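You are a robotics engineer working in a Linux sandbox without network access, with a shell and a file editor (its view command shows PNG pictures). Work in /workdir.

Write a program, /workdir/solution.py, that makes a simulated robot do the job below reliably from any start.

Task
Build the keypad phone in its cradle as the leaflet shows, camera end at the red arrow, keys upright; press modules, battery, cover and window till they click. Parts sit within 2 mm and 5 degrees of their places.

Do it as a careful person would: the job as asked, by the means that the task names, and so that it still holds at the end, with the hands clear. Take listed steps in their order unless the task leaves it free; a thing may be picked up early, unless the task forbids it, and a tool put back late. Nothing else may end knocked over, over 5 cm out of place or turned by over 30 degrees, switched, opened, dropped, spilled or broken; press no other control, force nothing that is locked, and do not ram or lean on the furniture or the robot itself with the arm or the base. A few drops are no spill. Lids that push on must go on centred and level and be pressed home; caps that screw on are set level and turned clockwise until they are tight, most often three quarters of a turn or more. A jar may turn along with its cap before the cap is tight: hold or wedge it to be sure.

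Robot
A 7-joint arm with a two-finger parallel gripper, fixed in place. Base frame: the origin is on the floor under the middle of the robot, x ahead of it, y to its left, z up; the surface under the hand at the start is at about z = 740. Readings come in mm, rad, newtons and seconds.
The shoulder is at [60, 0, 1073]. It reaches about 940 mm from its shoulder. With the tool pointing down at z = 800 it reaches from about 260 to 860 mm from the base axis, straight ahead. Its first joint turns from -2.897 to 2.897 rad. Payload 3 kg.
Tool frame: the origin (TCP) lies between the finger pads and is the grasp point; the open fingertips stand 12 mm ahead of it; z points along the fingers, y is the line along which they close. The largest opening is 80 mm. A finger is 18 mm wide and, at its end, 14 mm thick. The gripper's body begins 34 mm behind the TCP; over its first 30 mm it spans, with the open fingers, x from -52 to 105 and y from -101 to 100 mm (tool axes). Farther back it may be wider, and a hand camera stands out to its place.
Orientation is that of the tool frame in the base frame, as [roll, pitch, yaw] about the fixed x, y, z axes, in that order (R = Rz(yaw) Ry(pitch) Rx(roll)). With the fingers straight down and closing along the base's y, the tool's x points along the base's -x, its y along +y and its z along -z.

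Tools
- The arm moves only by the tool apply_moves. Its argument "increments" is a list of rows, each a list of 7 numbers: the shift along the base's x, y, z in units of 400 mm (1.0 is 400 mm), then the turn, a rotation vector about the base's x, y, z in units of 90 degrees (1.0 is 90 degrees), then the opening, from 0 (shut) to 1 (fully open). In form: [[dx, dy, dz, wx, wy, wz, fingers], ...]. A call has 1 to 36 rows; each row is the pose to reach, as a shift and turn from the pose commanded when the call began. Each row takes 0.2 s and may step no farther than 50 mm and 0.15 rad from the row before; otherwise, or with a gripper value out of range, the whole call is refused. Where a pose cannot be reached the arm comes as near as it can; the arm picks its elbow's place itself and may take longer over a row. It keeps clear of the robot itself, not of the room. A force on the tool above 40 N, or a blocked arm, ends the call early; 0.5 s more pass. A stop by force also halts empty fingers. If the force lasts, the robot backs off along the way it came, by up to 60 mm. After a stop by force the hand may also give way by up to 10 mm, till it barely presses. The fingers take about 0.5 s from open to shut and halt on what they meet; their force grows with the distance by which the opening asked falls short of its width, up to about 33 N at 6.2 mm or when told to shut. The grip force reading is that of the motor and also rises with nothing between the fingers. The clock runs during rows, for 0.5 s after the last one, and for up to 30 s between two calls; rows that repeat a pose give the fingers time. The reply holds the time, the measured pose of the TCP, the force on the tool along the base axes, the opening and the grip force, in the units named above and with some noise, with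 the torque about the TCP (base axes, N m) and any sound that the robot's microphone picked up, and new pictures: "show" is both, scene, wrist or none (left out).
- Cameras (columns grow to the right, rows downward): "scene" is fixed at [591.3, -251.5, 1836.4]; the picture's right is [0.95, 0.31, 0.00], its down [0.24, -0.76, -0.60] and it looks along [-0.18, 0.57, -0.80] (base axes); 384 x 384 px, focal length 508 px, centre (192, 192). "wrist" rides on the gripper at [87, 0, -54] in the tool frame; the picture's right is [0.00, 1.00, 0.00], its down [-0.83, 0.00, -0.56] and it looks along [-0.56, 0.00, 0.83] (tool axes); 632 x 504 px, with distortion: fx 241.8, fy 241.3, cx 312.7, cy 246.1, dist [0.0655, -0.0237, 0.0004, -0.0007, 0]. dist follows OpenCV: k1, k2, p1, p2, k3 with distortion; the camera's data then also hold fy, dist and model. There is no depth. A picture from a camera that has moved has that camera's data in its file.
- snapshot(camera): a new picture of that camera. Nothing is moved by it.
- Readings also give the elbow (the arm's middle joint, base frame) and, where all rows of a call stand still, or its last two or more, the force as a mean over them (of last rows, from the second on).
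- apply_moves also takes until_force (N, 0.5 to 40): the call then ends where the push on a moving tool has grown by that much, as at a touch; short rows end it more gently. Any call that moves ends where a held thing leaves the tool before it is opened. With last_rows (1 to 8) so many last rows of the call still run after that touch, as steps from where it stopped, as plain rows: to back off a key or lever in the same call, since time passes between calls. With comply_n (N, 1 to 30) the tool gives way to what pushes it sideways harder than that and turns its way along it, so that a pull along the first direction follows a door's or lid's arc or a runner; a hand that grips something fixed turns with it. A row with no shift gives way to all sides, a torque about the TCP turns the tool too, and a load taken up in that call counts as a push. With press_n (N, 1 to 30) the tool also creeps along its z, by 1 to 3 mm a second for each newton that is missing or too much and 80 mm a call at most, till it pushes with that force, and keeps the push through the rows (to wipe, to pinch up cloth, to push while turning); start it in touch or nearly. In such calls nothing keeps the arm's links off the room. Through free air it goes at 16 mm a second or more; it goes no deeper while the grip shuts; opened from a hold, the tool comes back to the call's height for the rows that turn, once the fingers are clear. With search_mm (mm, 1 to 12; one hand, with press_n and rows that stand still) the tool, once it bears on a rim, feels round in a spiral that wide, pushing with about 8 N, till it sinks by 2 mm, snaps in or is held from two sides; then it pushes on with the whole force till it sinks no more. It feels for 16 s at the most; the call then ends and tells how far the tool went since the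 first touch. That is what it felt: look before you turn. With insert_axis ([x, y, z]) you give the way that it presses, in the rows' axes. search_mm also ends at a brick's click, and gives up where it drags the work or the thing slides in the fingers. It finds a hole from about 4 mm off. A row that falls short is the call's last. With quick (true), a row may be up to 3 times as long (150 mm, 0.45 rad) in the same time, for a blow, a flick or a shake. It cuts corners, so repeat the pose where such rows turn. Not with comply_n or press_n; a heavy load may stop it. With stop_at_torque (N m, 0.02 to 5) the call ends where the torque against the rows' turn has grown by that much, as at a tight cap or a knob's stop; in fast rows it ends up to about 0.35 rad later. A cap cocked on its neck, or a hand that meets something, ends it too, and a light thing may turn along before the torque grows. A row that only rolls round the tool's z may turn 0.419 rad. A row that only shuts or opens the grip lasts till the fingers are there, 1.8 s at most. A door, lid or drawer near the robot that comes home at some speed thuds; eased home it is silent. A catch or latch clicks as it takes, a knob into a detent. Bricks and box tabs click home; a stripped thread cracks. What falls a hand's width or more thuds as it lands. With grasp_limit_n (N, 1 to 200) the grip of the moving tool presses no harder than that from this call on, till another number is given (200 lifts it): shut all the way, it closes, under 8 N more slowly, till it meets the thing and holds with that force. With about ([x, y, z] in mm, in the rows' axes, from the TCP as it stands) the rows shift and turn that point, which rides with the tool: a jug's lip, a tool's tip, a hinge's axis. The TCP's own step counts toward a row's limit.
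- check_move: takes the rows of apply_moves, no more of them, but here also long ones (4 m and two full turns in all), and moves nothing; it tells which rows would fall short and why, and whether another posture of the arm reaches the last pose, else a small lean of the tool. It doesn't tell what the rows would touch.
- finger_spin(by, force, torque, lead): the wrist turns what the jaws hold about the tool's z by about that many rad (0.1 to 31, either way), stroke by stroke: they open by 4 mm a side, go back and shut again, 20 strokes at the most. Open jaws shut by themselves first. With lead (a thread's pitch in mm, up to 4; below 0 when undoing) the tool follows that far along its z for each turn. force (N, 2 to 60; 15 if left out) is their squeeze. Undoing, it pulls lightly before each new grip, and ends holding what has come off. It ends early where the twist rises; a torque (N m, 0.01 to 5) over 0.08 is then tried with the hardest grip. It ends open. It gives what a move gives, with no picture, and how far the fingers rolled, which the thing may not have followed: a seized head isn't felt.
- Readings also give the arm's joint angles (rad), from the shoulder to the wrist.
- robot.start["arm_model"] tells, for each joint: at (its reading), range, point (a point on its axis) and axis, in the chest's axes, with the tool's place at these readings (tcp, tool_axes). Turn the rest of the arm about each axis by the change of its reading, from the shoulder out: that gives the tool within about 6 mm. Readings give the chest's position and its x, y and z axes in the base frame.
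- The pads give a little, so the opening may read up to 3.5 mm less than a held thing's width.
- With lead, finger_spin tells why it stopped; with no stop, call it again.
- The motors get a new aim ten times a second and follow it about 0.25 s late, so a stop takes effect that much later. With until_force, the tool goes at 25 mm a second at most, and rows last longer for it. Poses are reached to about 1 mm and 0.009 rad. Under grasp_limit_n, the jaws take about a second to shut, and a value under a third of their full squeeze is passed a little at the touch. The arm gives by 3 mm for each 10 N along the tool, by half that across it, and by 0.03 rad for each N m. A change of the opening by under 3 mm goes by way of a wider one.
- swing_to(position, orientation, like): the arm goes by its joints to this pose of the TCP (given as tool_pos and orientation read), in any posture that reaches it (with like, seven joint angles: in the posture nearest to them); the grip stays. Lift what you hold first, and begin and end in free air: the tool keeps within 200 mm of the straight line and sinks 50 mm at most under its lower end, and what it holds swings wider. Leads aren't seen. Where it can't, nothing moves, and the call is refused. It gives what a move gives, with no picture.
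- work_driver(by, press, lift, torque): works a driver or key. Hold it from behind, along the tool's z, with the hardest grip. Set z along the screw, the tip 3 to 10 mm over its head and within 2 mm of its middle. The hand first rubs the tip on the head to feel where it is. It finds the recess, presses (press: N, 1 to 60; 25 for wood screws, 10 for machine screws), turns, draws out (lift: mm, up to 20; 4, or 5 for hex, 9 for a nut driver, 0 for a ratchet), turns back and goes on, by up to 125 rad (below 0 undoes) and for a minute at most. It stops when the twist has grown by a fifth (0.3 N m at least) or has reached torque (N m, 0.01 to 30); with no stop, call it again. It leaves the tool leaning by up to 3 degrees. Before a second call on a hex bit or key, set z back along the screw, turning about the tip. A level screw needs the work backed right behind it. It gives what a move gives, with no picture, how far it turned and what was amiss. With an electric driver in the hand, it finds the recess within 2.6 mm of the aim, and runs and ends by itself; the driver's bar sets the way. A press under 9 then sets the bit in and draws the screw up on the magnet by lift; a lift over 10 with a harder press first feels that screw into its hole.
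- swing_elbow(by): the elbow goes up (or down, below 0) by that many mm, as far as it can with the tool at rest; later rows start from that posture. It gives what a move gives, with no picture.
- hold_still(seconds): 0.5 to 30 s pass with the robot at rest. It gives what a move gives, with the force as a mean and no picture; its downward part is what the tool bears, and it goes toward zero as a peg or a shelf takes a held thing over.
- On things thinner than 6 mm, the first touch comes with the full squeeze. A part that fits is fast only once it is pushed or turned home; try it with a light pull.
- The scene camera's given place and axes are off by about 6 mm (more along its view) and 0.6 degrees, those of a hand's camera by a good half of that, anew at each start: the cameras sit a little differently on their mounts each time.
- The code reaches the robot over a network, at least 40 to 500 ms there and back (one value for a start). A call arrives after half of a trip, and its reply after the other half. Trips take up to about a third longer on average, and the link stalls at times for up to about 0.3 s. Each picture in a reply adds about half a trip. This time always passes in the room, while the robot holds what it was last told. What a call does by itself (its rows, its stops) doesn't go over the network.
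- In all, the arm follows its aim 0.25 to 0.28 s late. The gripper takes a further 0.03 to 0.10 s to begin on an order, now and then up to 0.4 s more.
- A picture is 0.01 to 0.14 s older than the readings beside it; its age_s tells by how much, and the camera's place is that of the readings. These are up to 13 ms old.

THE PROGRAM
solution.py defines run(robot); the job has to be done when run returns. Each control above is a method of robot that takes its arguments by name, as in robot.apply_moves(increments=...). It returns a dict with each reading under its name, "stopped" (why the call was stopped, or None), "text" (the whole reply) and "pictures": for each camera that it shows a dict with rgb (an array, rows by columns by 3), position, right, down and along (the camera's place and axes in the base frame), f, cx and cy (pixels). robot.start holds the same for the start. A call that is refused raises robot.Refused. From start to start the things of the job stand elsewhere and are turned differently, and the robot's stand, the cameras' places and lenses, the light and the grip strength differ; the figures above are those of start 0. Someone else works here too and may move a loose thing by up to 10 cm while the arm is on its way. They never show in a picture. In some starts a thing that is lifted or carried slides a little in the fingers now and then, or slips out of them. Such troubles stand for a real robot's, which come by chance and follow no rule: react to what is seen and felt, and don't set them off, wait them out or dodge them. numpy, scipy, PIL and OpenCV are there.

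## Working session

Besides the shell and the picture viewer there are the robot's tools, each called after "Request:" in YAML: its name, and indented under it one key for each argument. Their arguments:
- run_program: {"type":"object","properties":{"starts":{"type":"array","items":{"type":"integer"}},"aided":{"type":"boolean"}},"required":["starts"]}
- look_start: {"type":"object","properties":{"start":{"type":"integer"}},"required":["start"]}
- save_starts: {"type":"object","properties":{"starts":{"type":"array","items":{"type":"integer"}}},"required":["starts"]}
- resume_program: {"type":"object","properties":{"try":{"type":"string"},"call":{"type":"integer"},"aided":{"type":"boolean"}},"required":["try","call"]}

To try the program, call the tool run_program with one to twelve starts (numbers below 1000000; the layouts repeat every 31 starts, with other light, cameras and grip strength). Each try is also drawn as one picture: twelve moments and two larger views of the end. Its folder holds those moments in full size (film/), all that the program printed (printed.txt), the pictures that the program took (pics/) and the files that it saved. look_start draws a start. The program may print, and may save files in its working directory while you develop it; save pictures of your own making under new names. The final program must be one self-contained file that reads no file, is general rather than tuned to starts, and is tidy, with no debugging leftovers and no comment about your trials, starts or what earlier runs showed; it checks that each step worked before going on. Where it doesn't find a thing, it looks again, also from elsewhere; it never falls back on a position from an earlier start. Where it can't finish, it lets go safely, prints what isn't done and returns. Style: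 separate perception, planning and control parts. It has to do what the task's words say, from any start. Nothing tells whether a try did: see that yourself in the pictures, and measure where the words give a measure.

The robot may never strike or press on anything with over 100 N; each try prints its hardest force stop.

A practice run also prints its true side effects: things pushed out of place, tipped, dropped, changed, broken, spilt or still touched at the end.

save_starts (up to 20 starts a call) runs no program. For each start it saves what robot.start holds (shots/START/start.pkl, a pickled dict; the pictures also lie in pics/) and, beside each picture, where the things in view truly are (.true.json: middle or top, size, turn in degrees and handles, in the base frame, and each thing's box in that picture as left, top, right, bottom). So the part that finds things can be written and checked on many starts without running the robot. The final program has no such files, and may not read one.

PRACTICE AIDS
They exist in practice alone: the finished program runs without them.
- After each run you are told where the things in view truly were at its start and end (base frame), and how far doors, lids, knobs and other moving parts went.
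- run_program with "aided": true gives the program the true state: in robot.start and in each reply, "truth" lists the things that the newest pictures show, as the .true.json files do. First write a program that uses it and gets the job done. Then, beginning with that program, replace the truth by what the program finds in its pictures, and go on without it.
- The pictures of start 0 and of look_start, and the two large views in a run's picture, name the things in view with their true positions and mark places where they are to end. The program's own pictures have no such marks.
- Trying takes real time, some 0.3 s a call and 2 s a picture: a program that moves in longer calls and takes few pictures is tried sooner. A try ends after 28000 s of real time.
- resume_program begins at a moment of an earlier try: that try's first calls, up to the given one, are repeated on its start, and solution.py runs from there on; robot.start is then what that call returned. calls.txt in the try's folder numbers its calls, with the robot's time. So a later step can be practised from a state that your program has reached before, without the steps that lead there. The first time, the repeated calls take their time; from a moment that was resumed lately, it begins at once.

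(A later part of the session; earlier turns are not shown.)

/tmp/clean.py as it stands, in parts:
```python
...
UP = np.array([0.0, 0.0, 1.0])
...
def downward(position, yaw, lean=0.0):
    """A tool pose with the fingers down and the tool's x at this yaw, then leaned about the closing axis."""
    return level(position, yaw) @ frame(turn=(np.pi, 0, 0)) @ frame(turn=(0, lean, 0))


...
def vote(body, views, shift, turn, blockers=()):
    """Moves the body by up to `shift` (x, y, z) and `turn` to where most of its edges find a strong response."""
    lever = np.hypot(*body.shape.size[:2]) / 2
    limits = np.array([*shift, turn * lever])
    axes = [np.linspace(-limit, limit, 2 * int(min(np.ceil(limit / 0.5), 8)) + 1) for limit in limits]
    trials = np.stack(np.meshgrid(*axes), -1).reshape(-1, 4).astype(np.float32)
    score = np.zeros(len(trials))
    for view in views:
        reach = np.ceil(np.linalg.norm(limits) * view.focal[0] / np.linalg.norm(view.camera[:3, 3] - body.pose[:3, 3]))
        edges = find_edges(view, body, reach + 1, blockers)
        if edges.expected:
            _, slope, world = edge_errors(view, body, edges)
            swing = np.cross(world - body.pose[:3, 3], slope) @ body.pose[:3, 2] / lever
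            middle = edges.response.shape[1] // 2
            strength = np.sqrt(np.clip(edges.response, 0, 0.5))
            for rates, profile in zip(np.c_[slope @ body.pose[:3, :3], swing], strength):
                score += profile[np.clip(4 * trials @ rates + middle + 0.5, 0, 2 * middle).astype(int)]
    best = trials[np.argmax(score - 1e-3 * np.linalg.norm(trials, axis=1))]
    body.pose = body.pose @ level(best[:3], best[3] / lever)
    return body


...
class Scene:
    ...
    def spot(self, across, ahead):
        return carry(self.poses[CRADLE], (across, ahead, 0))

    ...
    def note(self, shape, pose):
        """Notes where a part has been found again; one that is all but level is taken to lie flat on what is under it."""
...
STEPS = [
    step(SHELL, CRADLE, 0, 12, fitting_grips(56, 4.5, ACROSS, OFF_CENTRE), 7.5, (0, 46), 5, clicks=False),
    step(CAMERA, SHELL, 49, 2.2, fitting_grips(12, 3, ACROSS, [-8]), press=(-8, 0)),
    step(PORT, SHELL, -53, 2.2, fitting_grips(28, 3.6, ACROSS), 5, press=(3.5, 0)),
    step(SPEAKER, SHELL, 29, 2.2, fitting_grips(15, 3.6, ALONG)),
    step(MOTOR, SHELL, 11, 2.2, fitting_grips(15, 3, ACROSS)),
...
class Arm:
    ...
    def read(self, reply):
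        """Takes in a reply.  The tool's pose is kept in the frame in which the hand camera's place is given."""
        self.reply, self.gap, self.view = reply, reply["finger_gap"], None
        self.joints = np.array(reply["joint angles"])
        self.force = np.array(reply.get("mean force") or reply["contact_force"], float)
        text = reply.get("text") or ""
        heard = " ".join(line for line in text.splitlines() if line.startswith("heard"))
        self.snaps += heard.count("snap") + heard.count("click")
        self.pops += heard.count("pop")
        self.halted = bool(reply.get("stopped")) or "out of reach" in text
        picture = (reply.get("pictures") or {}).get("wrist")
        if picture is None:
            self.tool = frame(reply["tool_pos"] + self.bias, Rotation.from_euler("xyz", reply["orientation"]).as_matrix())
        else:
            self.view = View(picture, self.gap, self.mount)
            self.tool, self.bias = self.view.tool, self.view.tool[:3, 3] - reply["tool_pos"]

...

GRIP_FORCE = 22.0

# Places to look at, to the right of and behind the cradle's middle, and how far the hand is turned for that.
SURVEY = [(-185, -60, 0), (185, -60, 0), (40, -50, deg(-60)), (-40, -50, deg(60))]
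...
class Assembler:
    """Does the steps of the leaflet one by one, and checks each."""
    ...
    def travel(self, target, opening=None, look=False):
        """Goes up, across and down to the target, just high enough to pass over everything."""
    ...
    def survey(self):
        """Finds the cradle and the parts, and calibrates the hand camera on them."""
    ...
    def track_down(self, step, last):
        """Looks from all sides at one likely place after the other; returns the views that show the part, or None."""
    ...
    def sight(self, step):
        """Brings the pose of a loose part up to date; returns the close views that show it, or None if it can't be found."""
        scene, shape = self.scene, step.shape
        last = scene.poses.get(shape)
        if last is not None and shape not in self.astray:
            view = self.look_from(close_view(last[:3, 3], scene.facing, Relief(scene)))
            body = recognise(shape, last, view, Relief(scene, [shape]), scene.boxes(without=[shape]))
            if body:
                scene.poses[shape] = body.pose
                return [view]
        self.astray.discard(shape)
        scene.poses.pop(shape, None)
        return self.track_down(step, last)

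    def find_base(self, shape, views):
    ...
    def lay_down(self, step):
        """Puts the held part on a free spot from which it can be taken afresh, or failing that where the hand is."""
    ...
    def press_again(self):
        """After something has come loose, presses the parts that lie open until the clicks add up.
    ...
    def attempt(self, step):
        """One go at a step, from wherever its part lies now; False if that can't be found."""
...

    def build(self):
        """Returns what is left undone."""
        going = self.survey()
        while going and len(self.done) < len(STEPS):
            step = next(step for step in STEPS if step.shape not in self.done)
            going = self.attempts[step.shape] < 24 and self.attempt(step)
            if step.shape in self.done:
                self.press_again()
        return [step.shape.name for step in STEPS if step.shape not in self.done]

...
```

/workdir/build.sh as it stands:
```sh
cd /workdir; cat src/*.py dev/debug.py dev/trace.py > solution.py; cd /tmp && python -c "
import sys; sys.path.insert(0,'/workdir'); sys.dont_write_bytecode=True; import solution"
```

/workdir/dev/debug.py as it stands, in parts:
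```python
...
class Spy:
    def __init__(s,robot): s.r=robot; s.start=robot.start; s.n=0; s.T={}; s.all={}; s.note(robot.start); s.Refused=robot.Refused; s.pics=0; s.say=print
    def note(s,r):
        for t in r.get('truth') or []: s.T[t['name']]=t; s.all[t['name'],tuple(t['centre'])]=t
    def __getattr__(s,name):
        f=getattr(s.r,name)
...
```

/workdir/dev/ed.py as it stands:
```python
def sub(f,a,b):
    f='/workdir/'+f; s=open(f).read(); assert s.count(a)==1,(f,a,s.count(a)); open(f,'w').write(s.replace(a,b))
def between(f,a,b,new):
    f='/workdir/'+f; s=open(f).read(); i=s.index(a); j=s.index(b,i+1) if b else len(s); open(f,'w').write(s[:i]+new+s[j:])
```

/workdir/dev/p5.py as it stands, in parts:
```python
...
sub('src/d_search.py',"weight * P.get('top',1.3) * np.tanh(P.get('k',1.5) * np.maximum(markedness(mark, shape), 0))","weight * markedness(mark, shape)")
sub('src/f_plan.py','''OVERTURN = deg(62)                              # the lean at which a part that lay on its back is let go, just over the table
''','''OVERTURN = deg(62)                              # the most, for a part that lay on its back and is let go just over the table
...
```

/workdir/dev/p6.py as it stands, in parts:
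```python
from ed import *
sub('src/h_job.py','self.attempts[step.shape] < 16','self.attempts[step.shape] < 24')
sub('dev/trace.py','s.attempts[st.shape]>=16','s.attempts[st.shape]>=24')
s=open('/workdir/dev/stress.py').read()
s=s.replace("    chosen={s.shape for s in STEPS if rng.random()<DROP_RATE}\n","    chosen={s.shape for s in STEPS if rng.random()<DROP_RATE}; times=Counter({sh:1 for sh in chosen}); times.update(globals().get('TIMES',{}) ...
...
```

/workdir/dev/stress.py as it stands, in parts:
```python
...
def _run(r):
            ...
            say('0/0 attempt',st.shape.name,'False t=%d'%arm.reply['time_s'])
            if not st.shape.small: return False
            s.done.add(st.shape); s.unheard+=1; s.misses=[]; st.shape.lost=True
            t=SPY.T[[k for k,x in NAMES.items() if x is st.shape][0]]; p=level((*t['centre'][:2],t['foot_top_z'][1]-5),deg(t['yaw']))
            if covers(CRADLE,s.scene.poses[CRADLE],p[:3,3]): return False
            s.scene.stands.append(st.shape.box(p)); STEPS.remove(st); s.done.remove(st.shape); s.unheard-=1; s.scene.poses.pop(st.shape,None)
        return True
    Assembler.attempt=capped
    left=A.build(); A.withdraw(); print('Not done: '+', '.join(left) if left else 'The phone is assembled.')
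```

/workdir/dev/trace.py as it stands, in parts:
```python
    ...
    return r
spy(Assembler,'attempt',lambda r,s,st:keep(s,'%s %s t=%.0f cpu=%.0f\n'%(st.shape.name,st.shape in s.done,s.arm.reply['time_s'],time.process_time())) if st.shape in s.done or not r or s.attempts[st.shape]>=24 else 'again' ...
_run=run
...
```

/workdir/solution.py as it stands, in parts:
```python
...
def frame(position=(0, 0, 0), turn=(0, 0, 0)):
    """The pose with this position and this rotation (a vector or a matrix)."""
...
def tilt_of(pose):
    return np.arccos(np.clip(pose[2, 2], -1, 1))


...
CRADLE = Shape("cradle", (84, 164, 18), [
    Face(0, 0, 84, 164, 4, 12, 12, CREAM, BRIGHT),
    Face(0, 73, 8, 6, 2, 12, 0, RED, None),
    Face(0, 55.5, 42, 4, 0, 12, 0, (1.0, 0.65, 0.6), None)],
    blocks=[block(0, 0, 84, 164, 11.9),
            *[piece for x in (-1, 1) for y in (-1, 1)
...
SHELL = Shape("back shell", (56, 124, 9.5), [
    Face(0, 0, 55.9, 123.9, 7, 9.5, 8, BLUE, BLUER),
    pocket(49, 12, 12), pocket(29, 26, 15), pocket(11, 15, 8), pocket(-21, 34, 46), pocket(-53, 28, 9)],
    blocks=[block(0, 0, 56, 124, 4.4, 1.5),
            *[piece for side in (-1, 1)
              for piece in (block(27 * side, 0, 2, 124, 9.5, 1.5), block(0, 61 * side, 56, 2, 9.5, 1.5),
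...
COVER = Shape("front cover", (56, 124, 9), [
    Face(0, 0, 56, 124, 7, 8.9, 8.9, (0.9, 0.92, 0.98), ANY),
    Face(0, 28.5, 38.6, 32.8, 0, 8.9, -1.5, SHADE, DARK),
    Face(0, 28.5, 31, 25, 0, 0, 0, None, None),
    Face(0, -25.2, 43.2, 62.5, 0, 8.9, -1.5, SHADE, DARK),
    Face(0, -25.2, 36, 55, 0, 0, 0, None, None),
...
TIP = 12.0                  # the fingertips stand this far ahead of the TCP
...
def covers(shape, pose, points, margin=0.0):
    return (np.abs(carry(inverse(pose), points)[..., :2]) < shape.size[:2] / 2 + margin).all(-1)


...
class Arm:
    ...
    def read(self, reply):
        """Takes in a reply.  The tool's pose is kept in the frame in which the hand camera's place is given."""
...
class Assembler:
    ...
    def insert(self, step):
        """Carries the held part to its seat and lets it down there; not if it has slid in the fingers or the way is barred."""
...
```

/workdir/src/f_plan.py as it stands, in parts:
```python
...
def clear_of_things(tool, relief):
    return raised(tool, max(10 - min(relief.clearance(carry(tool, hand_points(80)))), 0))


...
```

```bash
cd /workdir && grep -l Traceback runs/*/log.txt runs/*/printed.txt 2>/dev/null; for n in 1265 1283 1371; do sed -n ${n}p /tmp/clean.py; done; cd dev && python - <<'E'
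from ed import *
sub('src/g_arm.py','''        self.reply, self.gap, self.view = reply, reply["finger_gap"], None
        self.joints = np.array(reply["joint angles"])
''','''        self.gap, self.view = reply["finger_gap"], None
''')
sub('src/h_job.py','''        return self.track_down(step, last)
''','''        return self.track_down(step, last) or self.track_down(step, last)
''')
sub('src/h_job.py','''        """Brings the pose of a loose part up to date; returns the close views that show it, or None if it can't be found."""''',
'''        """Brings the pose of a loose part up to date; returns the close views that show it, or None if two searches fail."""''')
between('src/h_job.py','    def build(self):',None,'''    def steps_left(self):
        return [step for step in STEPS if step.shape not in self.done]

    def build(self):
        """Goes on until all is done, or a part can't be found or fitted."""
        going = self.survey()
        while going and self.steps_left():
            step = self.steps_left()[0]
            going = self.attempts[step.shape] < MOST_ATTEMPTS and self.attempt(step)
            if step.shape in self.done:
                self.press_again()

    def withdraw(self):
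        """Lays down what may still be in the hand, and takes the hand clear."""
        if self.hold:
            self.lay_down(self.steps_left()[0])
        if self.scene:
            self.travel(downward(self.scene.spot(0, -100) + 170 * UP, self.scene.facing + np.pi), opening=80)


def run(robot):
    assembler = Assembler(robot)
    try:
        assembler.build()
    except robot.Refused as refusal:
        print("A move was refused:", refusal)
    assembler.withdraw()
    left = [step.shape.name for step in assembler.steps_left()]
    print("Not done: " + ", ".join(left) if left else "The phone is assembled.")
''')
sub('src/h_job.py','GRIP_FORCE = 22.0\n','GRIP_FORCE = 22.0\nMOST_ATTEMPTS = 24      # at one step\n')
sub('src/c_perception.py','trials = np.stack','moves = np.stack')
sub('src/c_perception.py','np.zeros(len(trials))','np.zeros(len(moves))')
sub('src/c_perception.py','4 * trials @','4 * moves @')
sub('src/c_perception.py','best = trials[np.argmax(score - 1e-3 * np.linalg.norm(trials, axis=1))]','best = moves[np.argmax(score - 1e-3 * np.linalg.norm(moves, axis=1))]')
sub('dev/debug.py',"    def note(s,r):\n","    def note(s,r):\n        s.time=r.get('time_s',0)\n")
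sub('dev/trace.py',"s.arm.reply['time_s']","SPY.time")
sub('dev/stress.py',"arm.reply['time_s']","SPY.time")
sub('dev/stress.py',"left=A.build(); A.withdraw();","A.build(); A.withdraw(); left=[s.shape.name for s in A.steps_left()];")
sub('dev/resume.py',"left=A.build(); A.withdraw();","A.build(); A.withdraw(); left=[s.shape.name for s in A.steps_left()];")
E
```

```text
runs/008_start10/printed.txt
            tool = frame(middle, np.c_[out, closing, np.cross(out, closing)]) @ frame(turn=(0, lean, 0)) @ frame((0, 0, depth - TIP))
    if tilt_of(pose) > (0.14 if step.shape in (SHELL, COVER) else 0.02) or covers(CRADLE, relief.scene.poses[CRADLE], pose[:3, 3]):
    return [clear for tool, clear in zip(tools, (clear_of_things(tool, relief) for tool in tools)) if clear[2, 3] < tool[2, 3] + 40]
```

```bash
cd /workdir/dev && python - <<'E'
from ed import *
sub('src/f_plan.py','''            tool = frame(middle, np.c_[out, closing, np.cross(out, closing)]) @ frame(turn=(0, lean, 0)) @ frame((0, 0, depth - TIP))
''','''            upright = frame(middle, np.c_[out, closing, np.cross(out, closing)])
            tool = upright @ frame(turn=(0, lean, 0)) @ frame((0, 0, depth - TIP))
''')
sub('src/f_plan.py','''    if tilt_of(pose) > (0.14 if step.shape in (SHELL, COVER) else 0.02) or covers(CRADLE, relief.scene.poses[CRADLE], pose[:3, 3]):
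''','''    on_cradle = covers(CRADLE, relief.scene.poses[CRADLE], pose[:3, 3])
    if on_cradle or tilt_of(pose) > (0.14 if step.shape in (SHELL, COVER) else 0.02):
''')
sub('src/f_plan.py','''    return [clear for tool, clear in zip(tools, (clear_of_things(tool, relief) for tool in tools)) if clear[2, 3] < tool[2, 3] + 40]
''','''    lifted = [clear_of_things(tool, relief) for tool in tools]
    return [clear for tool, clear in zip(tools, lifted) if clear[2, 3] < tool[2, 3] + 40]
''')
E
cd /workdir; cat src/*.py > solution.py; cp -r src /tmp/src_038; cd /tmp && python -B -c "
import sys; sys.path.insert(0,'/workdir'); import solution"; cd /workdir; grep -n -B4 "^def grid_points\|^def light_tint\|^# ====.*" solution.py | grep -c . ; python - <<'E'
import re
s=open('/workdir/solution.py').read()
print([s[m.start()-30:m.end()+30] for m in re.finditer(r'\n{4,}',s)], [m.group(0) for m in re.finditer(r'[^\n]\n\n?(?:def|class) \w+',s) if not s[:m.start()+1].split('\n')[-1].startswith(('@','#'))], max(map(len,s.split('\n'))))
E
```

```text
59
[] [] 130
```

Request:
run_program:
  starts: [80,81,82,83,84,85,86,87,88,89]

```text
start 80: the program ran to its end; ended at 755 s after 414 calls; force stops 0; side effects: none; picture: runs/038_start80/film.png
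truly, at the start (base frame, mm): back shell middle [430.0, 571.0, 751.0], turned -137.0 degrees; main board middle [421.0, 697.0, 756.0], turned -49.0 degrees; number keypad middle [537.0, 342.0, 758.0], turned -55.0 degrees; call keypad middle [591.0, 264.0, 758.0], turned -55.0 degrees; charging port middle [301.0, 546.0, 756.0], turned -49.0 degrees; flat battery middle [373.0, 509.0, 757.0], turned -49.0 degrees; vibration motor middle [255.0, 598.0, 756.0], turned -49.0 degrees; loudspeaker middle [346.0, 585.0, 756.0], turned -49.0 degrees; square camera middle [300.0, 638.0, 756.0], turned -49.0 degrees; display middle [648.0, 322.0, 757.0], turned -55.0 degrees; earpiece middle [686.0, 269.0, 757.0], turned -55.0 degrees; front cover middle [676.0, 439.0, 750.0], turned -55.0 degrees; screen window middle [742.0, 363.0, 755.0], turned -55.0 degrees; parts board middle [393.0, 615.0, 747.0], turned -49.0 degrees; parts board middle [653.0, 341.0, 747.0], turned -55.0 degrees
truly, at the end (base frame, mm): back shell middle [558.0, 488.0, 758.0], turned -45.0 degrees; number keypad middle [535.0, 463.0, 766.0], turned -45.0 degrees; call keypad middle [557.0, 486.0, 766.0], turned -45.0 degrees; display middle [579.0, 507.0, 764.0], turned -44.0 degrees; front cover middle [558.0, 488.0, 766.0], turned -45.0 degrees; screen window middle [579.0, 508.0, 770.0], turned -45.0 degrees; parts board middle [653.0, 341.0, 747.0], turned -55.0 degrees; parts board middle [393.0, 615.0, 747.0], turned -49.0 degrees; leaflet middle [791.0, 638.0, 873.0], turned -44.0 degrees
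The phone is assembled.

start 81: the program ran to its end; ended at 723 s after 360 calls; force stops 0; side effects: none; picture: runs/038_start81/film.png
truly, at the start (base frame, mm): back shell middle [413.0, 669.0, 751.0], turned -54.0 degrees; main board middle [349.0, 758.0, 756.0], turned -54.0 degrees; number keypad middle [483.0, 369.0, 758.0], turned -42.0 degrees; call keypad middle [553.0, 305.0, 758.0], turned -42.0 degrees; flat battery middle [284.0, 575.0, 757.0], turned -54.0 degrees; loudspeaker middle [264.0, 653.0, 756.0], turned -54.0 degrees; display middle [596.0, 374.0, 757.0], turned -42.0 degrees; earpiece middle [644.0, 331.0, 757.0], turned -42.0 degrees; front cover middle [597.0, 495.0, 750.0], turned -42.0 degrees; screen window middle [678.0, 435.0, 755.0], turned -42.0 degrees; parts board middle [596.0, 394.0, 747.0], turned -42.0 degrees
truly, at the end (base frame, mm): back shell middle [488.0, 558.0, 758.0], turned -45.0 degrees; number keypad middle [464.0, 535.0, 766.0], turned -45.0 degrees; call keypad middle [486.0, 557.0, 766.0], turned -45.0 degrees; display middle [508.0, 579.0, 764.0], turned -46.0 degrees; front cover middle [488.0, 558.0, 766.0], turned -45.0 degrees; screen window middle [508.0, 578.0, 770.0], turned -45.0 degrees; parts board middle [596.0, 394.0, 747.0], turned -42.0 degrees; parts board middle [313.0, 679.0, 747.0], turned -54.0 degrees; leaflet middle [682.0, 741.0, 873.0], turned -45.0 degrees
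The phone is assembled.

start 82: the program ran to its end; ended at 1060 s after 237 calls; force stops 1, the hardest at 40 N; side effects: none; picture: runs/038_start82/film.png
truly, at the start (base frame, mm): back shell middle [465.0, 602.0, 751.0], turned 45.0 degrees; main board middle [333.0, 630.0, 756.0], turned -41.0 degrees; number keypad middle [481.0, 255.0, 758.0], turned -40.0 degrees; call keypad middle [553.0, 194.0, 758.0], turned -40.0 degrees; charging port middle [233.0, 464.0, 756.0], turned -41.0 degrees; flat battery middle [309.0, 437.0, 757.0], turned -41.0 degrees; vibration motor middle [181.0, 510.0, 756.0], turned -41.0 degrees; loudspeaker middle [273.0, 509.0, 756.0], turned -41.0 degrees; square camera middle [220.0, 555.0, 756.0], turned -41.0 degrees; display middle [593.0, 265.0, 757.0], turned -40.0 degrees; earpiece middle [643.0, 223.0, 757.0], turned -40.0 degrees; front cover middle [590.0, 385.0, 750.0], turned -40.0 degrees; screen window middle [673.0, 329.0, 755.0], turned -40.0 degrees; parts board middle [593.0, 285.0, 747.0], turned -40.0 degrees; parts board middle [315.0, 545.0, 747.0], turned -41.0 degrees; leaflet middle [682.0, 593.0, 873.0], turned -43.0 degrees
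truly, at the end (base frame, mm): back shell middle [552.0, 511.0, 746.0], turned 46.0 degrees; main board middle [324.0, 632.0, 756.0], turned -40.0 degrees; number keypad middle [481.0, 255.0, 758.0], turned -40.0 degrees; call keypad middle [553.0, 194.0, 758.0], turned -40.0 degrees; charging port middle [230.0, 464.0, 756.0], turned -39.0 degrees; flat battery middle [306.0, 440.0, 757.0], turned -39.0 degrees; vibration motor middle [176.0, 508.0, 756.0], turned -39.0 degrees; loudspeaker middle [268.0, 510.0, 756.0], turned -40.0 degrees; square camera middle [214.0, 555.0, 756.0], turned -40.0 degrees; display middle [593.0, 265.0, 757.0], turned -40.0 degrees; earpiece middle [643.0, 223.0, 757.0], turned -40.0 degrees; front cover middle [590.0, 385.0, 750.0], turned -40.0 degrees; screen window middle [673.0, 329.0, 755.0], turned -40.0 degrees; parts board middle [593.0, 285.0, 747.0], turned -40.0 degrees; parts board middle [308.0, 547.0, 747.0], turned -39.0 degrees; leaflet middle [682.0, 593.0, 873.0], turned -43.0 degrees
Not done: back shell, camera, charging port, loudspeaker, vibration motor, battery, main board, earpiece, display, call keypad, number keypad, front cover, screen window

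start 83: the program ran to its end; ended at 747 s after 395 calls; force stops 1, the hardest at 40 N; side effects: none; picture: runs/038_start83/film.png
truly, at the start (base frame, mm): back shell middle [426.0, 648.0, 751.0], turned 94.0 degrees; main board middle [314.0, 705.0, 756.0], turned -43.0 degrees; number keypad middle [437.0, 376.0, 758.0], turned -56.0 degrees; call keypad middle [490.0, 298.0, 758.0], turned -56.0 degrees; charging port middle [212.0, 541.0, 756.0], turned -43.0 degrees; flat battery middle [287.0, 513.0, 757.0], turned -43.0 degrees; loudspeaker middle [252.0, 586.0, 756.0], turned -43.0 degrees; display middle [548.0, 356.0, 757.0], turned -56.0 degrees; earpiece middle [584.0, 302.0, 757.0], turned -56.0 degrees; front cover middle [570.0, 493.0, 750.0], turned -35.0 degrees; screen window middle [642.0, 396.0, 755.0], turned -56.0 degrees
truly, at the end (base frame, mm): back shell middle [453.0, 523.0, 758.0], turned -45.0 degrees; number keypad middle [429.0, 500.0, 766.0], turned -45.0 degrees; call keypad middle [451.0, 522.0, 766.0], turned -45.0 degrees; display middle [473.0, 544.0, 764.0], turned -45.0 degrees; front cover middle [453.0, 523.0, 766.0], turned -45.0 degrees; screen window middle [473.0, 544.0, 770.0], turned -44.0 degrees; parts board middle [553.0, 375.0, 747.0], turned -56.0 degrees; parts board middle [295.0, 621.0, 747.0], turned -43.0 degrees; leaflet middle [609.0, 735.0, 873.0], turned -49.0 degrees
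truly, parts that move: light switch rocker turns from -7 (shut) to 7 (open) degrees: 7 at the start, 7 to 7 on the way, 7 at the end
The phone is assembled.

start 84: the program ran to its end; ended at 917 s after 442 calls; force stops 0; side effects: none; picture: runs/038_start84/film.png
truly, at the start (base frame, mm): back shell middle [430.0, 336.0, 746.0], turned -48.0 degrees; main board middle [390.0, 663.0, 756.0], turned -45.0 degrees; number keypad middle [530.0, 288.0, 758.0], turned -48.0 degrees; call keypad middle [593.0, 217.0, 758.0], turned -48.0 degrees; charging port middle [279.0, 504.0, 756.0], turned -45.0 degrees; flat battery middle [353.0, 472.0, 757.0], turned -45.0 degrees; vibration motor middle [230.0, 554.0, 756.0], turned -45.0 degrees; loudspeaker middle [322.0, 546.0, 756.0], turned -45.0 degrees; square camera middle [273.0, 596.0, 756.0], turned -45.0 degrees; display middle [643.0, 281.0, 757.0], turned -48.0 degrees; earpiece middle [686.0, 233.0, 757.0], turned -48.0 degrees; front cover middle [657.0, 401.0, 750.0], turned -48.0 degrees; screen window middle [731.0, 333.0, 755.0], turned -48.0 degrees; parts board middle [367.0, 579.0, 747.0], turned -45.0 degrees; black audio lead middle [158.0, 696.0, 742.0]
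truly, at the end (base frame, mm): back shell middle [524.0, 453.0, 758.0], turned -45.0 degrees; number keypad middle [501.0, 430.0, 766.0], turned -45.0 degrees; call keypad middle [522.0, 452.0, 766.0], turned -45.0 degrees; display middle [544.0, 473.0, 764.0], turned -45.0 degrees; front cover middle [524.0, 453.0, 766.0], turned -45.0 degrees; screen window middle [544.0, 473.0, 770.0], turned -45.0 degrees; parts board middle [645.0, 301.0, 747.0], turned -48.0 degrees; parts board middle [367.0, 579.0, 747.0], turned -45.0 degrees; leaflet middle [661.0, 688.0, 873.0], turned -41.0 degrees
The phone is assembled.

start 85: the program ran to its end; ended at 630 s after 354 calls; force stops 0; side effects: none; picture: runs/038_start85/film.png
truly, at the start (base frame, mm): back shell middle [245.0, 676.0, 751.0], turned -9.0 degrees; main board middle [188.0, 766.0, 756.0], turned -43.0 degrees; number keypad middle [325.0, 398.0, 758.0], turned -55.0 degrees; call keypad middle [379.0, 320.0, 758.0], turned -55.0 degrees; charging port middle [85.0, 603.0, 756.0], turned -43.0 degrees; flat battery middle [161.0, 574.0, 757.0], turned -43.0 degrees; vibration motor middle [34.0, 650.0, 756.0], turned -43.0 degrees; loudspeaker middle [126.0, 647.0, 756.0], turned -43.0 degrees; square camera middle [75.0, 694.0, 756.0], turned -43.0 degrees; display middle [436.0, 378.0, 757.0], turned -55.0 degrees; earpiece middle [473.0, 325.0, 757.0], turned -55.0 degrees; front cover middle [464.0, 496.0, 750.0], turned -55.0 degrees; screen window middle [529.0, 420.0, 755.0], turned -55.0 degrees; parts board middle [441.0, 398.0, 747.0], turned -55.0 degrees; parts board middle [169.0, 682.0, 747.0], turned -43.0 degrees
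truly, at the end (base frame, mm): back shell middle [346.0, 558.0, 758.0], turned -45.0 degrees; number keypad middle [322.0, 535.0, 766.0], turned -45.0 degrees; call keypad middle [344.0, 557.0, 766.0], turned -45.0 degrees; display middle [366.0, 579.0, 764.0], turned -45.0 degrees; front cover middle [346.0, 558.0, 766.0], turned -45.0 degrees; screen window middle [366.0, 578.0, 770.0], turned -47.0 degrees; parts board middle [441.0, 398.0, 747.0], turned -55.0 degrees; parts board middle [169.0, 682.0, 747.0], turned -43.0 degrees; leaflet middle [527.0, 746.0, 873.0], turned -41.0 degrees
truly, parts that move: light switch rocker turns from -7 (shut) to 7 (open) degrees: 7 at the start, 7 to 7 on the way, 7 at the end
The phone is assembled.

start 86: the program ran to its end; ended at 702 s after 354 calls; force stops 0; side effects: none; picture: runs/038_start86/film.png
truly, at the start (base frame, mm): back shell middle [394.0, 628.0, 751.0], turned 143.0 degrees; main board middle [352.0, 701.0, 756.0], turned -54.0 degrees; number keypad middle [478.0, 317.0, 758.0], turned -49.0 degrees; call keypad middle [541.0, 245.0, 758.0], turned -49.0 degrees; charging port middle [218.0, 561.0, 756.0], turned -54.0 degrees; flat battery middle [286.0, 518.0, 757.0], turned -54.0 degrees; vibration motor middle [177.0, 618.0, 756.0], turned -54.0 degrees; loudspeaker middle [267.0, 596.0, 756.0], turned -54.0 degrees; square camera middle [226.0, 653.0, 756.0], turned -54.0 degrees; display middle [591.0, 309.0, 757.0], turned -49.0 degrees; earpiece middle [634.0, 260.0, 757.0], turned -49.0 degrees; front cover middle [606.0, 429.0, 750.0], turned -49.0 degrees; screen window middle [680.0, 360.0, 755.0], turned -49.0 degrees; parts board middle [594.0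, 329.0, 747.0], turned -49.0 degrees
truly, at the end (base frame, mm): back shell middle [488.0, 488.0, 758.0], turned -45.0 degrees; number keypad middle [464.0, 465.0, 766.0], turned -45.0 degrees; call keypad middle [486.0, 487.0, 766.0], turned -45.0 degrees; display middle [508.0, 509.0, 764.0], turned -45.0 degrees; front cover middle [488.0, 488.0, 766.0], turned -45.0 degrees; screen window middle [508.0, 508.0, 770.0], turned -45.0 degrees; parts board middle [594.0, 329.0, 747.0], turned -49.0 degrees; parts board middle [316.0, 622.0, 747.0], turned -54.0 degrees; leaflet middle [664.0, 685.0, 873.0], turned -48.0 degrees
truly, parts that move: light switch rocker turns from -7 (shut) to 7 (open) degrees: 7 at the start, 7 to 7 on the way, 7 at the end
The phone is assembled.

start 87: the program ran to its end; ended at 769 s after 379 calls; force stops 0; side effects: none; picture: runs/038_start87/film.png
truly, at the start (base frame, mm): back shell middle [143.0, 712.0, 746.0], turned 143.0 degrees; main board middle [357.0, 720.0, 756.0], turned -40.0 degrees; number keypad middle [485.0, 367.0, 758.0], turned -37.0 degrees; call keypad middle [561.0, 310.0, 758.0], turned -37.0 degrees; charging port middle [262.0, 552.0, 756.0], turned -40.0 degrees; flat battery middle [339.0, 526.0, 757.0], turned -40.0 degrees; vibration motor middle [208.0, 597.0, 756.0], turned -40.0 degrees; loudspeaker middle [301.0, 598.0, 756.0], turned -40.0 degrees; square camera middle [247.0, 643.0, 756.0], turned -40.0 degrees; display middle [597.0, 383.0, 757.0], turned -37.0 degrees; earpiece middle [649.0, 345.0, 757.0], turned -37.0 degrees; front cover middle [586.0, 503.0, 750.0], turned -37.0 degrees; screen window middle [672.0, 452.0, 755.0], turned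 -37.0 degrees; parts board middle [595.0, 403.0, 747.0], turned -37.0 degrees; parts board middle [342.0, 635.0, 747.0], turned -40.0 degrees
truly, at the end (base frame, mm): back shell middle [488.0, 558.0, 758.0], turned -45.0 degrees; number keypad middle [465.0, 534.0, 766.0], turned -45.0 degrees; call keypad middle [487.0, 556.0, 766.0], turned -45.0 degrees; display middle [508.0, 578.0, 764.0], turned -45.0 degrees; front cover middle [488.0, 558.0, 766.0], turned -45.0 degrees; screen window middle [508.0, 578.0, 770.0], turned -45.0 degrees; parts board middle [342.0, 635.0, 747.0], turned -40.0 degrees; parts board middle [595.0, 403.0, 747.0], turned -37.0 degrees; leaflet middle [648.0, 779.0, 873.0], turned -42.0 degrees
The phone is assembled.

start 88: the program ran to its end; ended at 722 s after 379 calls; force stops 0; side effects: none; picture: runs/038_start88/film.png
truly, at the start (base frame, mm): back shell middle [512.0, 613.0, 751.0], turned -41.0 degrees; main board middle [429.0, 685.0, 756.0], turned -41.0 degrees; number keypad middle [527.0, 297.0, 758.0], turned -45.0 degrees; call keypad middle [594.0, 230.0, 758.0], turned -45.0 degrees; charging port middle [330.0, 518.0, 756.0], turned -41.0 degrees; flat battery middle [407.0, 492.0, 757.0], turned -41.0 degrees; vibration motor middle [278.0, 564.0, 756.0], turned -41.0 degrees; loudspeaker middle [370.0, 564.0, 756.0], turned -41.0 degrees; square camera middle [317.0, 610.0, 756.0], turned -41.0 degrees; display middle [640.0, 297.0, 757.0], turned -45.0 degrees; earpiece middle [686.0, 251.0, 757.0], turned -45.0 degrees; front cover middle [647.0, 417.0, 750.0], turned -45.0 degrees; screen window middle [725.0, 353.0, 755.0], turned -45.0 degrees; parts board middle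 [412.0, 600.0, 747.0], turned -41.0 degrees; black audio lead middle [193.0, 731.0, 742.0]; parts board middle [641.0, 317.0, 747.0], turned -45.0 degrees
truly, at the end (base frame, mm): back shell middle [559.0, 488.0, 758.0], turned -45.0 degrees; number keypad middle [535.0, 465.0, 766.0], turned -45.0 degrees; call keypad middle [557.0, 487.0, 766.0], turned -45.0 degrees; display middle [579.0, 509.0, 764.0], turned -45.0 degrees; front cover middle [559.0, 488.0, 766.0], turned -45.0 degrees; screen window middle [579.0, 508.0, 770.0], turned -45.0 degrees; parts board middle [641.0, 317.0, 747.0], turned -45.0 degrees; parts board middle [412.0, 600.0, 747.0], turned -41.0 degrees; leaflet middle [799.0, 616.0, 873.0], turned -44.0 degrees
The phone is assembled.

start 89: the program ran to its end; ended at 703 s after 393 calls; force stops 0; side effects: none; picture: runs/038_start89/film.png
truly, at the start (base frame, mm): back shell middle [410.0, 659.0, 751.0], turned -45.0 degrees; main board middle [332.0, 737.0, 756.0], turned -45.0 degrees; number keypad middle [447.0, 325.0, 758.0], turned -41.0 degrees; call keypad middle [519.0, 263.0, 758.0], turned -41.0 degrees; charging port middle [223.0, 577.0, 756.0], turned -45.0 degrees; flat battery middle [297.0, 546.0, 757.0], turned -45.0 degrees; vibration motor middle [173.0, 627.0, 756.0], turned -45.0 degrees; loudspeaker middle [265.0, 620.0, 756.0], turned -45.0 degrees; square camera middle [215.0, 669.0, 756.0], turned -45.0 degrees; display middle [560.0, 333.0, 757.0], turned -41.0 degrees; front cover middle [559.0, 453.0, 750.0], turned -41.0 degrees; screen window middle [641.0, 395.0, 755.0], turned -41.0 degrees
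truly, at the end (base frame, mm): back shell middle [453.0, 524.0, 758.0], turned -45.0 degrees; number keypad middle [429.0, 500.0, 766.0], turned -45.0 degrees; call keypad middle [451.0, 522.0, 766.0], turned -45.0 degrees; display middle [473.0, 544.0, 764.0], turned -45.0 degrees; front cover middle [453.0, 524.0, 766.0], turned -45.0 degrees; screen window middle [473.0, 544.0, 770.0], turned -45.0 degrees; parts board middle [560.0, 353.0, 747.0], turned -41.0 degrees; parts board middle [310.0, 653.0, 747.0], turned -45.0 degrees; leaflet middle [653.0, 695.0, 873.0], turned -44.0 degrees
The phone is assembled.
```

View /workdir/runs/038_start82/film.png

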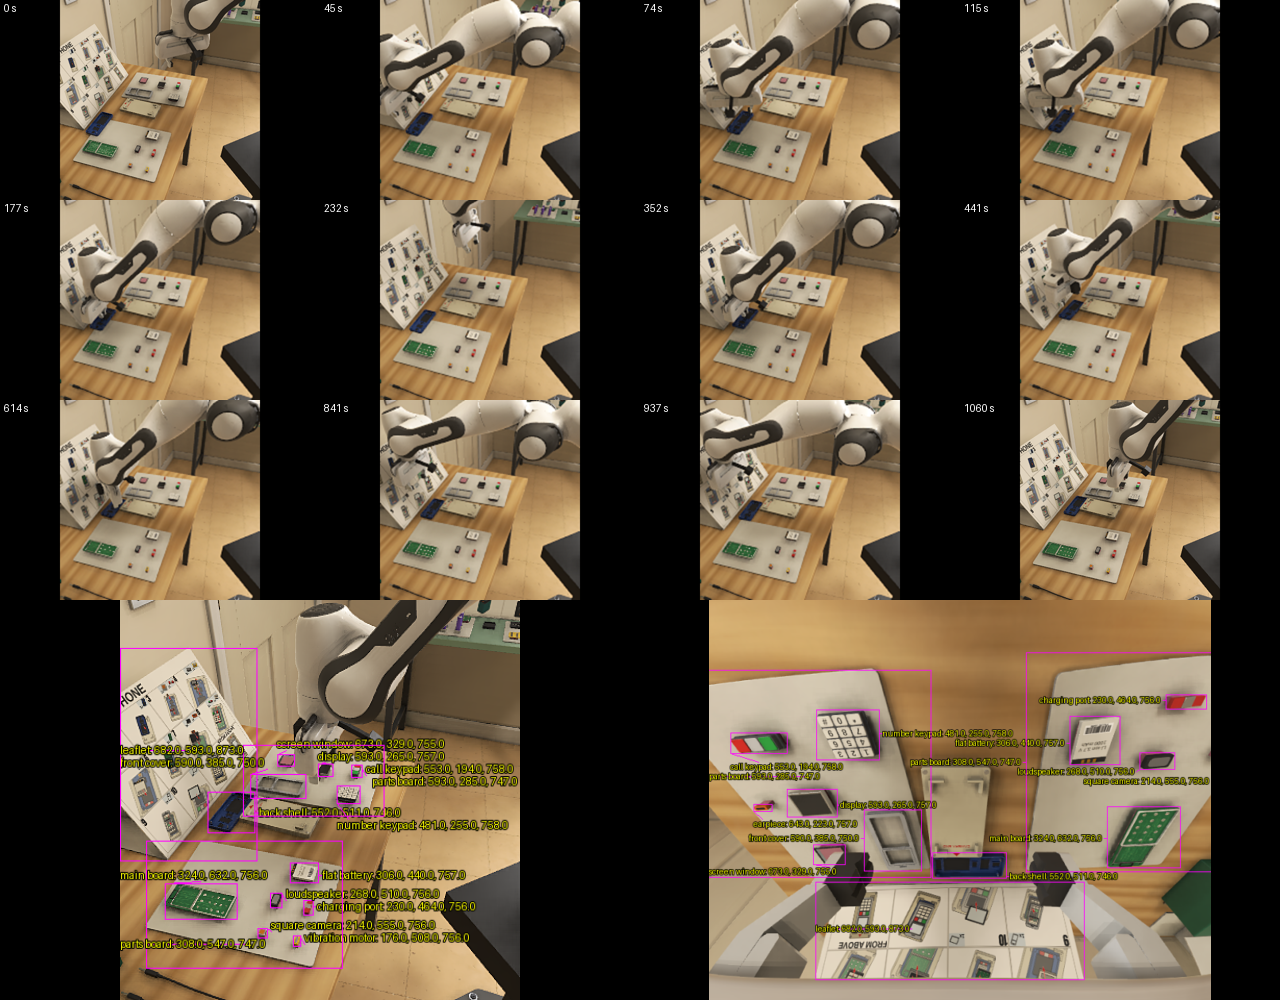

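```bash
cd /workdir; for k in 82 83; do grep -v "apply_moves$" runs/038_start$k/calls.txt | head; ls runs/038_start$k/pics | wc -l; done; ls runs/038_start82/pics | grep png | tr '\n' ' '; cat runs/038_start82/pics/$(ls runs/038_start82/pics | grep json | sed -n 15p)
```

```text
276
220
000_scene.png 000_wrist.png 001_wrist.png 002_wrist.png 004_wrist.png 005_wrist.png 007_wrist.png 008_wrist.png 010_wrist.png 011_wrist.png 018_wrist.png 025_wrist.png 027_wrist.png 028_wrist.png 030_wrist.png 031_wrist.png 033_wrist.png 035_wrist.png 043_wrist.png 044_wrist.png 046_wrist.png 048_wrist.png 049_wrist.png 056_wrist.png 058_wrist.png 059_wrist.png 061_wrist.png 062_wrist.png 069_wrist.png 070_wrist.png 072_wrist.png 073_wrist.png 075_wrist.png 081_wrist.png 082_wrist.png 084_wrist.png 085_wrist.png 086_wrist.png 088_wrist.png 089_wrist.png 095_wrist.png 096_wrist.png 097_wrist.png 099_wrist.png 100_wrist.png 106_wrist.png 107_wrist.png 108_wrist.png 110_wrist.png 111_wrist.png 117_wrist.png 118_wrist.png 119_wrist.png 121_wrist.png 122_wrist.png 128_wrist.png 129_wrist.png 130_wrist.png 132_wrist.png 133_wrist.png 134_wrist.png 135_wrist.png 141_wrist.png 142_wrist.png 144_wrist.png 145_wrist.png 146_wrist.png 152_wrist.png 153_wrist.png 154_wrist.png 155_wrist.png 157_wrist.png 162_wrist.png 163_wrist.png 165_wrist.png 166_wrist.png 167_wrist.png 173_wrist.png 174_wrist.png 175_wrist.png 176_wrist.png 177_wrist.png 178_wrist.png 180_wrist.png 185_wrist.png 186_wrist.png 187_wrist.png 189_wrist.png 190_wrist.png 195_wrist.png 196_wrist.png 198_wrist.png 199_wrist.png 200_wrist.png 205_wrist.png 206_wrist.png 208_wrist.png 209_wrist.png 210_wrist.png 215_wrist.png 216_wrist.png 218_wrist.png 219_wrist.png 220_wrist.png 221_wrist.png 222_wrist.png 228_wrist.png 229_wrist.png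 230_wrist.png 231_wrist.png 232_wrist.png 237_wrist.png 239_wrist.png 240_wrist.png 241_wrist.png 242_wrist.png 247_wrist.png 248_wrist.png 250_wrist.png 251_wrist.png 252_wrist.png 257_wrist.png 258_wrist.png 259_wrist.png 261_wrist.png 262_wrist.png 263_wrist.png 264_wrist.png 269_wrist.png 270_wrist.png 271_wrist.png 273_wrist.png 274_wrist.png 279_wrist.png 280_wrist.png 281_wrist.png 282_wrist.png 283_wrist.png {"position": [455.2, 581.3, 886.6], "right": [-0.7072, 0.707, 0.0013], "down": [0.5852, 0.5843, 0.5623], "along": [0.3968, 0.3984, -0.827], "f": 241.8, "cx": 312.7, "cy": 246.1, "fy": 241.3, "dist": [0.0655, -0.0237, 0.0004, -0.0007, 0], "model": "radial", "age_s": 0.028}
```

```bash
cd /workdir; sh build.sh; echo "MOST_ATTEMPTS=4" >> solution.py
```

```text
(no output)
```

Request:
run_program:
  starts: [82,83]
  aided: true

```text
start 82: the program ran to its end; ended at 185 s after 47 calls; force stops 0; side effects: none; picture: runs/039_start82/film.png
truly, at the start (base frame, mm): back shell middle [465.0, 602.0, 751.0], turned 45.0 degrees; main board middle [333.0, 630.0, 756.0], turned -41.0 degrees; number keypad middle [481.0, 255.0, 758.0], turned -40.0 degrees; call keypad middle [553.0, 194.0, 758.0], turned -40.0 degrees; charging port middle [233.0, 464.0, 756.0], turned -41.0 degrees; flat battery middle [309.0, 437.0, 757.0], turned -41.0 degrees; vibration motor middle [181.0, 510.0, 756.0], turned -41.0 degrees; loudspeaker middle [273.0, 509.0, 756.0], turned -41.0 degrees; square camera middle [220.0, 555.0, 756.0], turned -41.0 degrees; display middle [593.0, 265.0, 757.0], turned -40.0 degrees; earpiece middle [643.0, 223.0, 757.0], turned -40.0 degrees; front cover middle [590.0, 385.0, 750.0], turned -40.0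 degrees; screen window middle [673.0, 329.0, 755.0], turned -40.0 degrees; parts board middle [593.0, 285.0, 747.0], turned -40.0 degrees; parts board middle [315.0, 545.0, 747.0], turned -41.0 degrees; leaflet middle [682.0, 593.0, 873.0], turned -43.0 degrees
truly, at the end (base frame, mm): back shell middle [477.0, 588.0, 751.0], turned 46.0 degrees; main board middle [333.0, 630.0, 756.0], turned -41.0 degrees; number keypad middle [481.0, 255.0, 758.0], turned -40.0 degrees; call keypad middle [553.0, 194.0, 758.0], turned -40.0 degrees; charging port middle [233.0, 464.0, 756.0], turned -41.0 degrees; flat battery middle [309.0, 437.0, 757.0], turned -41.0 degrees; vibration motor middle [181.0, 510.0, 756.0], turned -41.0 degrees; loudspeaker middle [273.0, 509.0, 756.0], turned -41.0 degrees; square camera middle [220.0, 555.0, 756.0], turned -41.0 degrees; display middle [593.0, 265.0, 757.0], turned -40.0 degrees; earpiece middle [643.0, 223.0, 757.0], turned -40.0 degrees; front cover middle [590.0, 385.0, 750.0], turned -40.0 degrees; screen window middle [673.0, 329.0, 755.0], turned -40.0 degrees; parts board middle [593.0, 285.0, 747.0], turned -40.0 degrees; parts board middle [315.0, 545.0, 747.0], turned -41.0 degrees; leaflet middle [682.0, 593.0, 873.0], turned -43.0 degrees
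Not done: back shell, camera, charging port, loudspeaker, vibration motor, battery, main board, earpiece, display, call keypad, number keypad, front cover, screen window

start 83: the program ran to its end; ended at 961 s after 431 calls; force stops 0; side effects: none; picture: runs/039_start83/film.png
truly, at the start (base frame, mm): back shell middle [426.0, 648.0, 751.0], turned 94.0 degrees; main board middle [314.0, 705.0, 756.0], turned -43.0 degrees; number keypad middle [437.0, 376.0, 758.0], turned -56.0 degrees; call keypad middle [490.0, 298.0, 758.0], turned -56.0 degrees; charging port middle [212.0, 541.0, 756.0], turned -43.0 degrees; flat battery middle [287.0, 513.0, 757.0], turned -43.0 degrees; loudspeaker middle [252.0, 586.0, 756.0], turned -43.0 degrees; display middle [548.0, 356.0, 757.0], turned -56.0 degrees; earpiece middle [584.0, 302.0, 757.0], turned -56.0 degrees; front cover middle [570.0, 493.0, 750.0], turned -35.0 degrees; screen window middle [642.0, 396.0, 755.0], turned -56.0 degrees
truly, at the end (base frame, mm): back shell middle [453.0, 523.0, 758.0], turned -45.0 degrees; number keypad middle [429.0, 499.0, 766.0], turned -45.0 degrees; call keypad middle [451.0, 521.0, 766.0], turned -45.0 degrees; display middle [473.0, 543.0, 764.0], turned -45.0 degrees; front cover middle [453.0, 523.0, 766.0], turned -45.0 degrees; screen window middle [473.0, 543.0, 770.0], turned -45.0 degrees; parts board middle [553.0, 375.0, 747.0], turned -56.0 degrees; parts board middle [295.0, 621.0, 747.0], turned -43.0 degrees; leaflet middle [609.0, 735.0, 873.0], turned -49.0 degrees
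truly, parts that move: light switch rocker turns from -7 (shut) to 7 (open) degrees: 7 at the start, 7 to 7 on the way, 7 at the end
The phone is assembled.
```

```bash
cd /workdir; cut -c1-230 runs/039_start82/log.txt; echo; grep -n -B12 -A8 "40 N" runs/039_start83/log.txt | cut -c1-200; python dev/sum.py 039
```

```text
   #10 stopped in row 12: the force on the tool changed by as much as was asked; the commanded pose now lies on the row's line, as far along as the tool got
12/8 identify keypad 0.93   shell 0.91  g port 0.90   board 0.88   cover 0.88  peaker 0.88  attery 0.86  window 0.84  keypad 0.81  isplay 0.77   motor 0.75  camera 0.75  rpiece 0.69 
12/8 survey [3.60 3.22 5.41 | 2.3 -3.1 -0.9] table 739.75 (487.9 417.8 739.8 y-44.9 t0.0)
13/9 recognise back shell (465.7 602.4 744.6 y45.3 t0.2) -> (465.6 602.5 744.8 y45.3 t0.0) m0.95 T[465.0, 602.0] y45.0 t0 z[745.0, 758.0]
13/9 choose_grip at(0 53 3.4) yaw-90 lean32 room3.0 False w56 cost3.5 fault16.2
13/9 choose_drag (465.6 602.5 744.8 y45.3 t0.0) (465.6 602.5 766.8 y-134.9 t180.0) [ 10.62 -10.59   0.  ]
   #15 stopped in row 8: the force on the tool changed by as much as was asked; the commanded pose now lies on the row's line, as far along as the tool got
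17/9 drag True tool (476.1 591.5 778.6 y-134.8 t179.9)
17/9 attempt again
19/11 identify none
24/16 examine back shell (472.9 598.6 748.8 y50.0 t0.0) 4v -> (471.1 597.5 744.6 y45.5 t0.1) m0.94 r0.94 T[471.0, 597.0] y45.0 t0 z[745.0, 758.0]
24/16 track_down (471.1 597.5 744.8 y45.5 t0.0)
24/16 choose_grip at(0 53 3.4) yaw-90 lean32 room3.0 False w56 cost3.5 fault27.7
24/16 choose_drag (471.1 597.5 744.8 y45.5 t0.0) (471.1 597.5 766.8 y-134.9 t180.0) [ 10.62 -10.59   0.  ]
   #26 stopped in row 8: the force on the tool changed by as much as was asked; the commanded pose now lies on the row's line, as far along as the tool got
28/16 drag True tool (481.9 587.1 778.9 y-134.9 t179.9)
28/16 attempt again
33/21 examine back shell (478.4 590.3 748.8 y50.0 t0.0) 4v -> (477.2 592.3 744.5 y45.5 t0.3) m0.90 r0.90 T[477.0, 592.0] y46.0 t0 z[745.0, 758.0]
33/21 track_down (477.2 592.3 744.8 y45.5 t0.0)
33/21 choose_grip at(0 -0 4.5) yaw-90 lean0 room3.0 True w56 cost0.0 fault28.5
33/21 choose_drag (477.2 592.3 744.8 y45.5 t0.0) (477.2 592.3 766.8 y-134.9 t180.0) [ 10.62 -10.59   0.  ]
   #35 stopped in row 8: the force on the tool changed by as much as was asked; the commanded pose now lies on the row's line, as far along as the tool got
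37/21 drag True tool (488.4 581.9 778.0 y-134.9 t179.8)
37/21 attempt again
42/26 examine back shell (484.5 585.1 748.8 y50.0 t0.0) 4v -> (484.5 585.9 744.6 y45.9 t0.2) m0.93 r0.93 T[484.0, 585.0] y46.0 t0 z[745.0, 758.0]
42/26 track_down (484.5 585.9 744.8 y45.9 t0.0)
42/26 choose_grip at(0 47 4.2) yaw-90 lean0 room3.0 False w56 cost2.4 fault28.7
42/26 choose_drag (484.5 585.9 744.8 y45.9 t0.0) (484.5 585.9 766.8 y-134.9 t180.0) [-14.49   3.86   0.  ]
   #44 stopped in row 8: the force on the tool changed by as much as was asked; the commanded pose now lies on the row's line, as far along as the tool got
46/26 drag True tool (468.9 589.8 778.7 y-134.8 t179.8)
46/26 attempt again

82   P?ePePeP => play, call keypad, number keypad, front cover, screen window
83 t=957 boar:gi~wpi earp:neeeeeeeeg*i wind:gD?eipi  => The phone is assembled.
```

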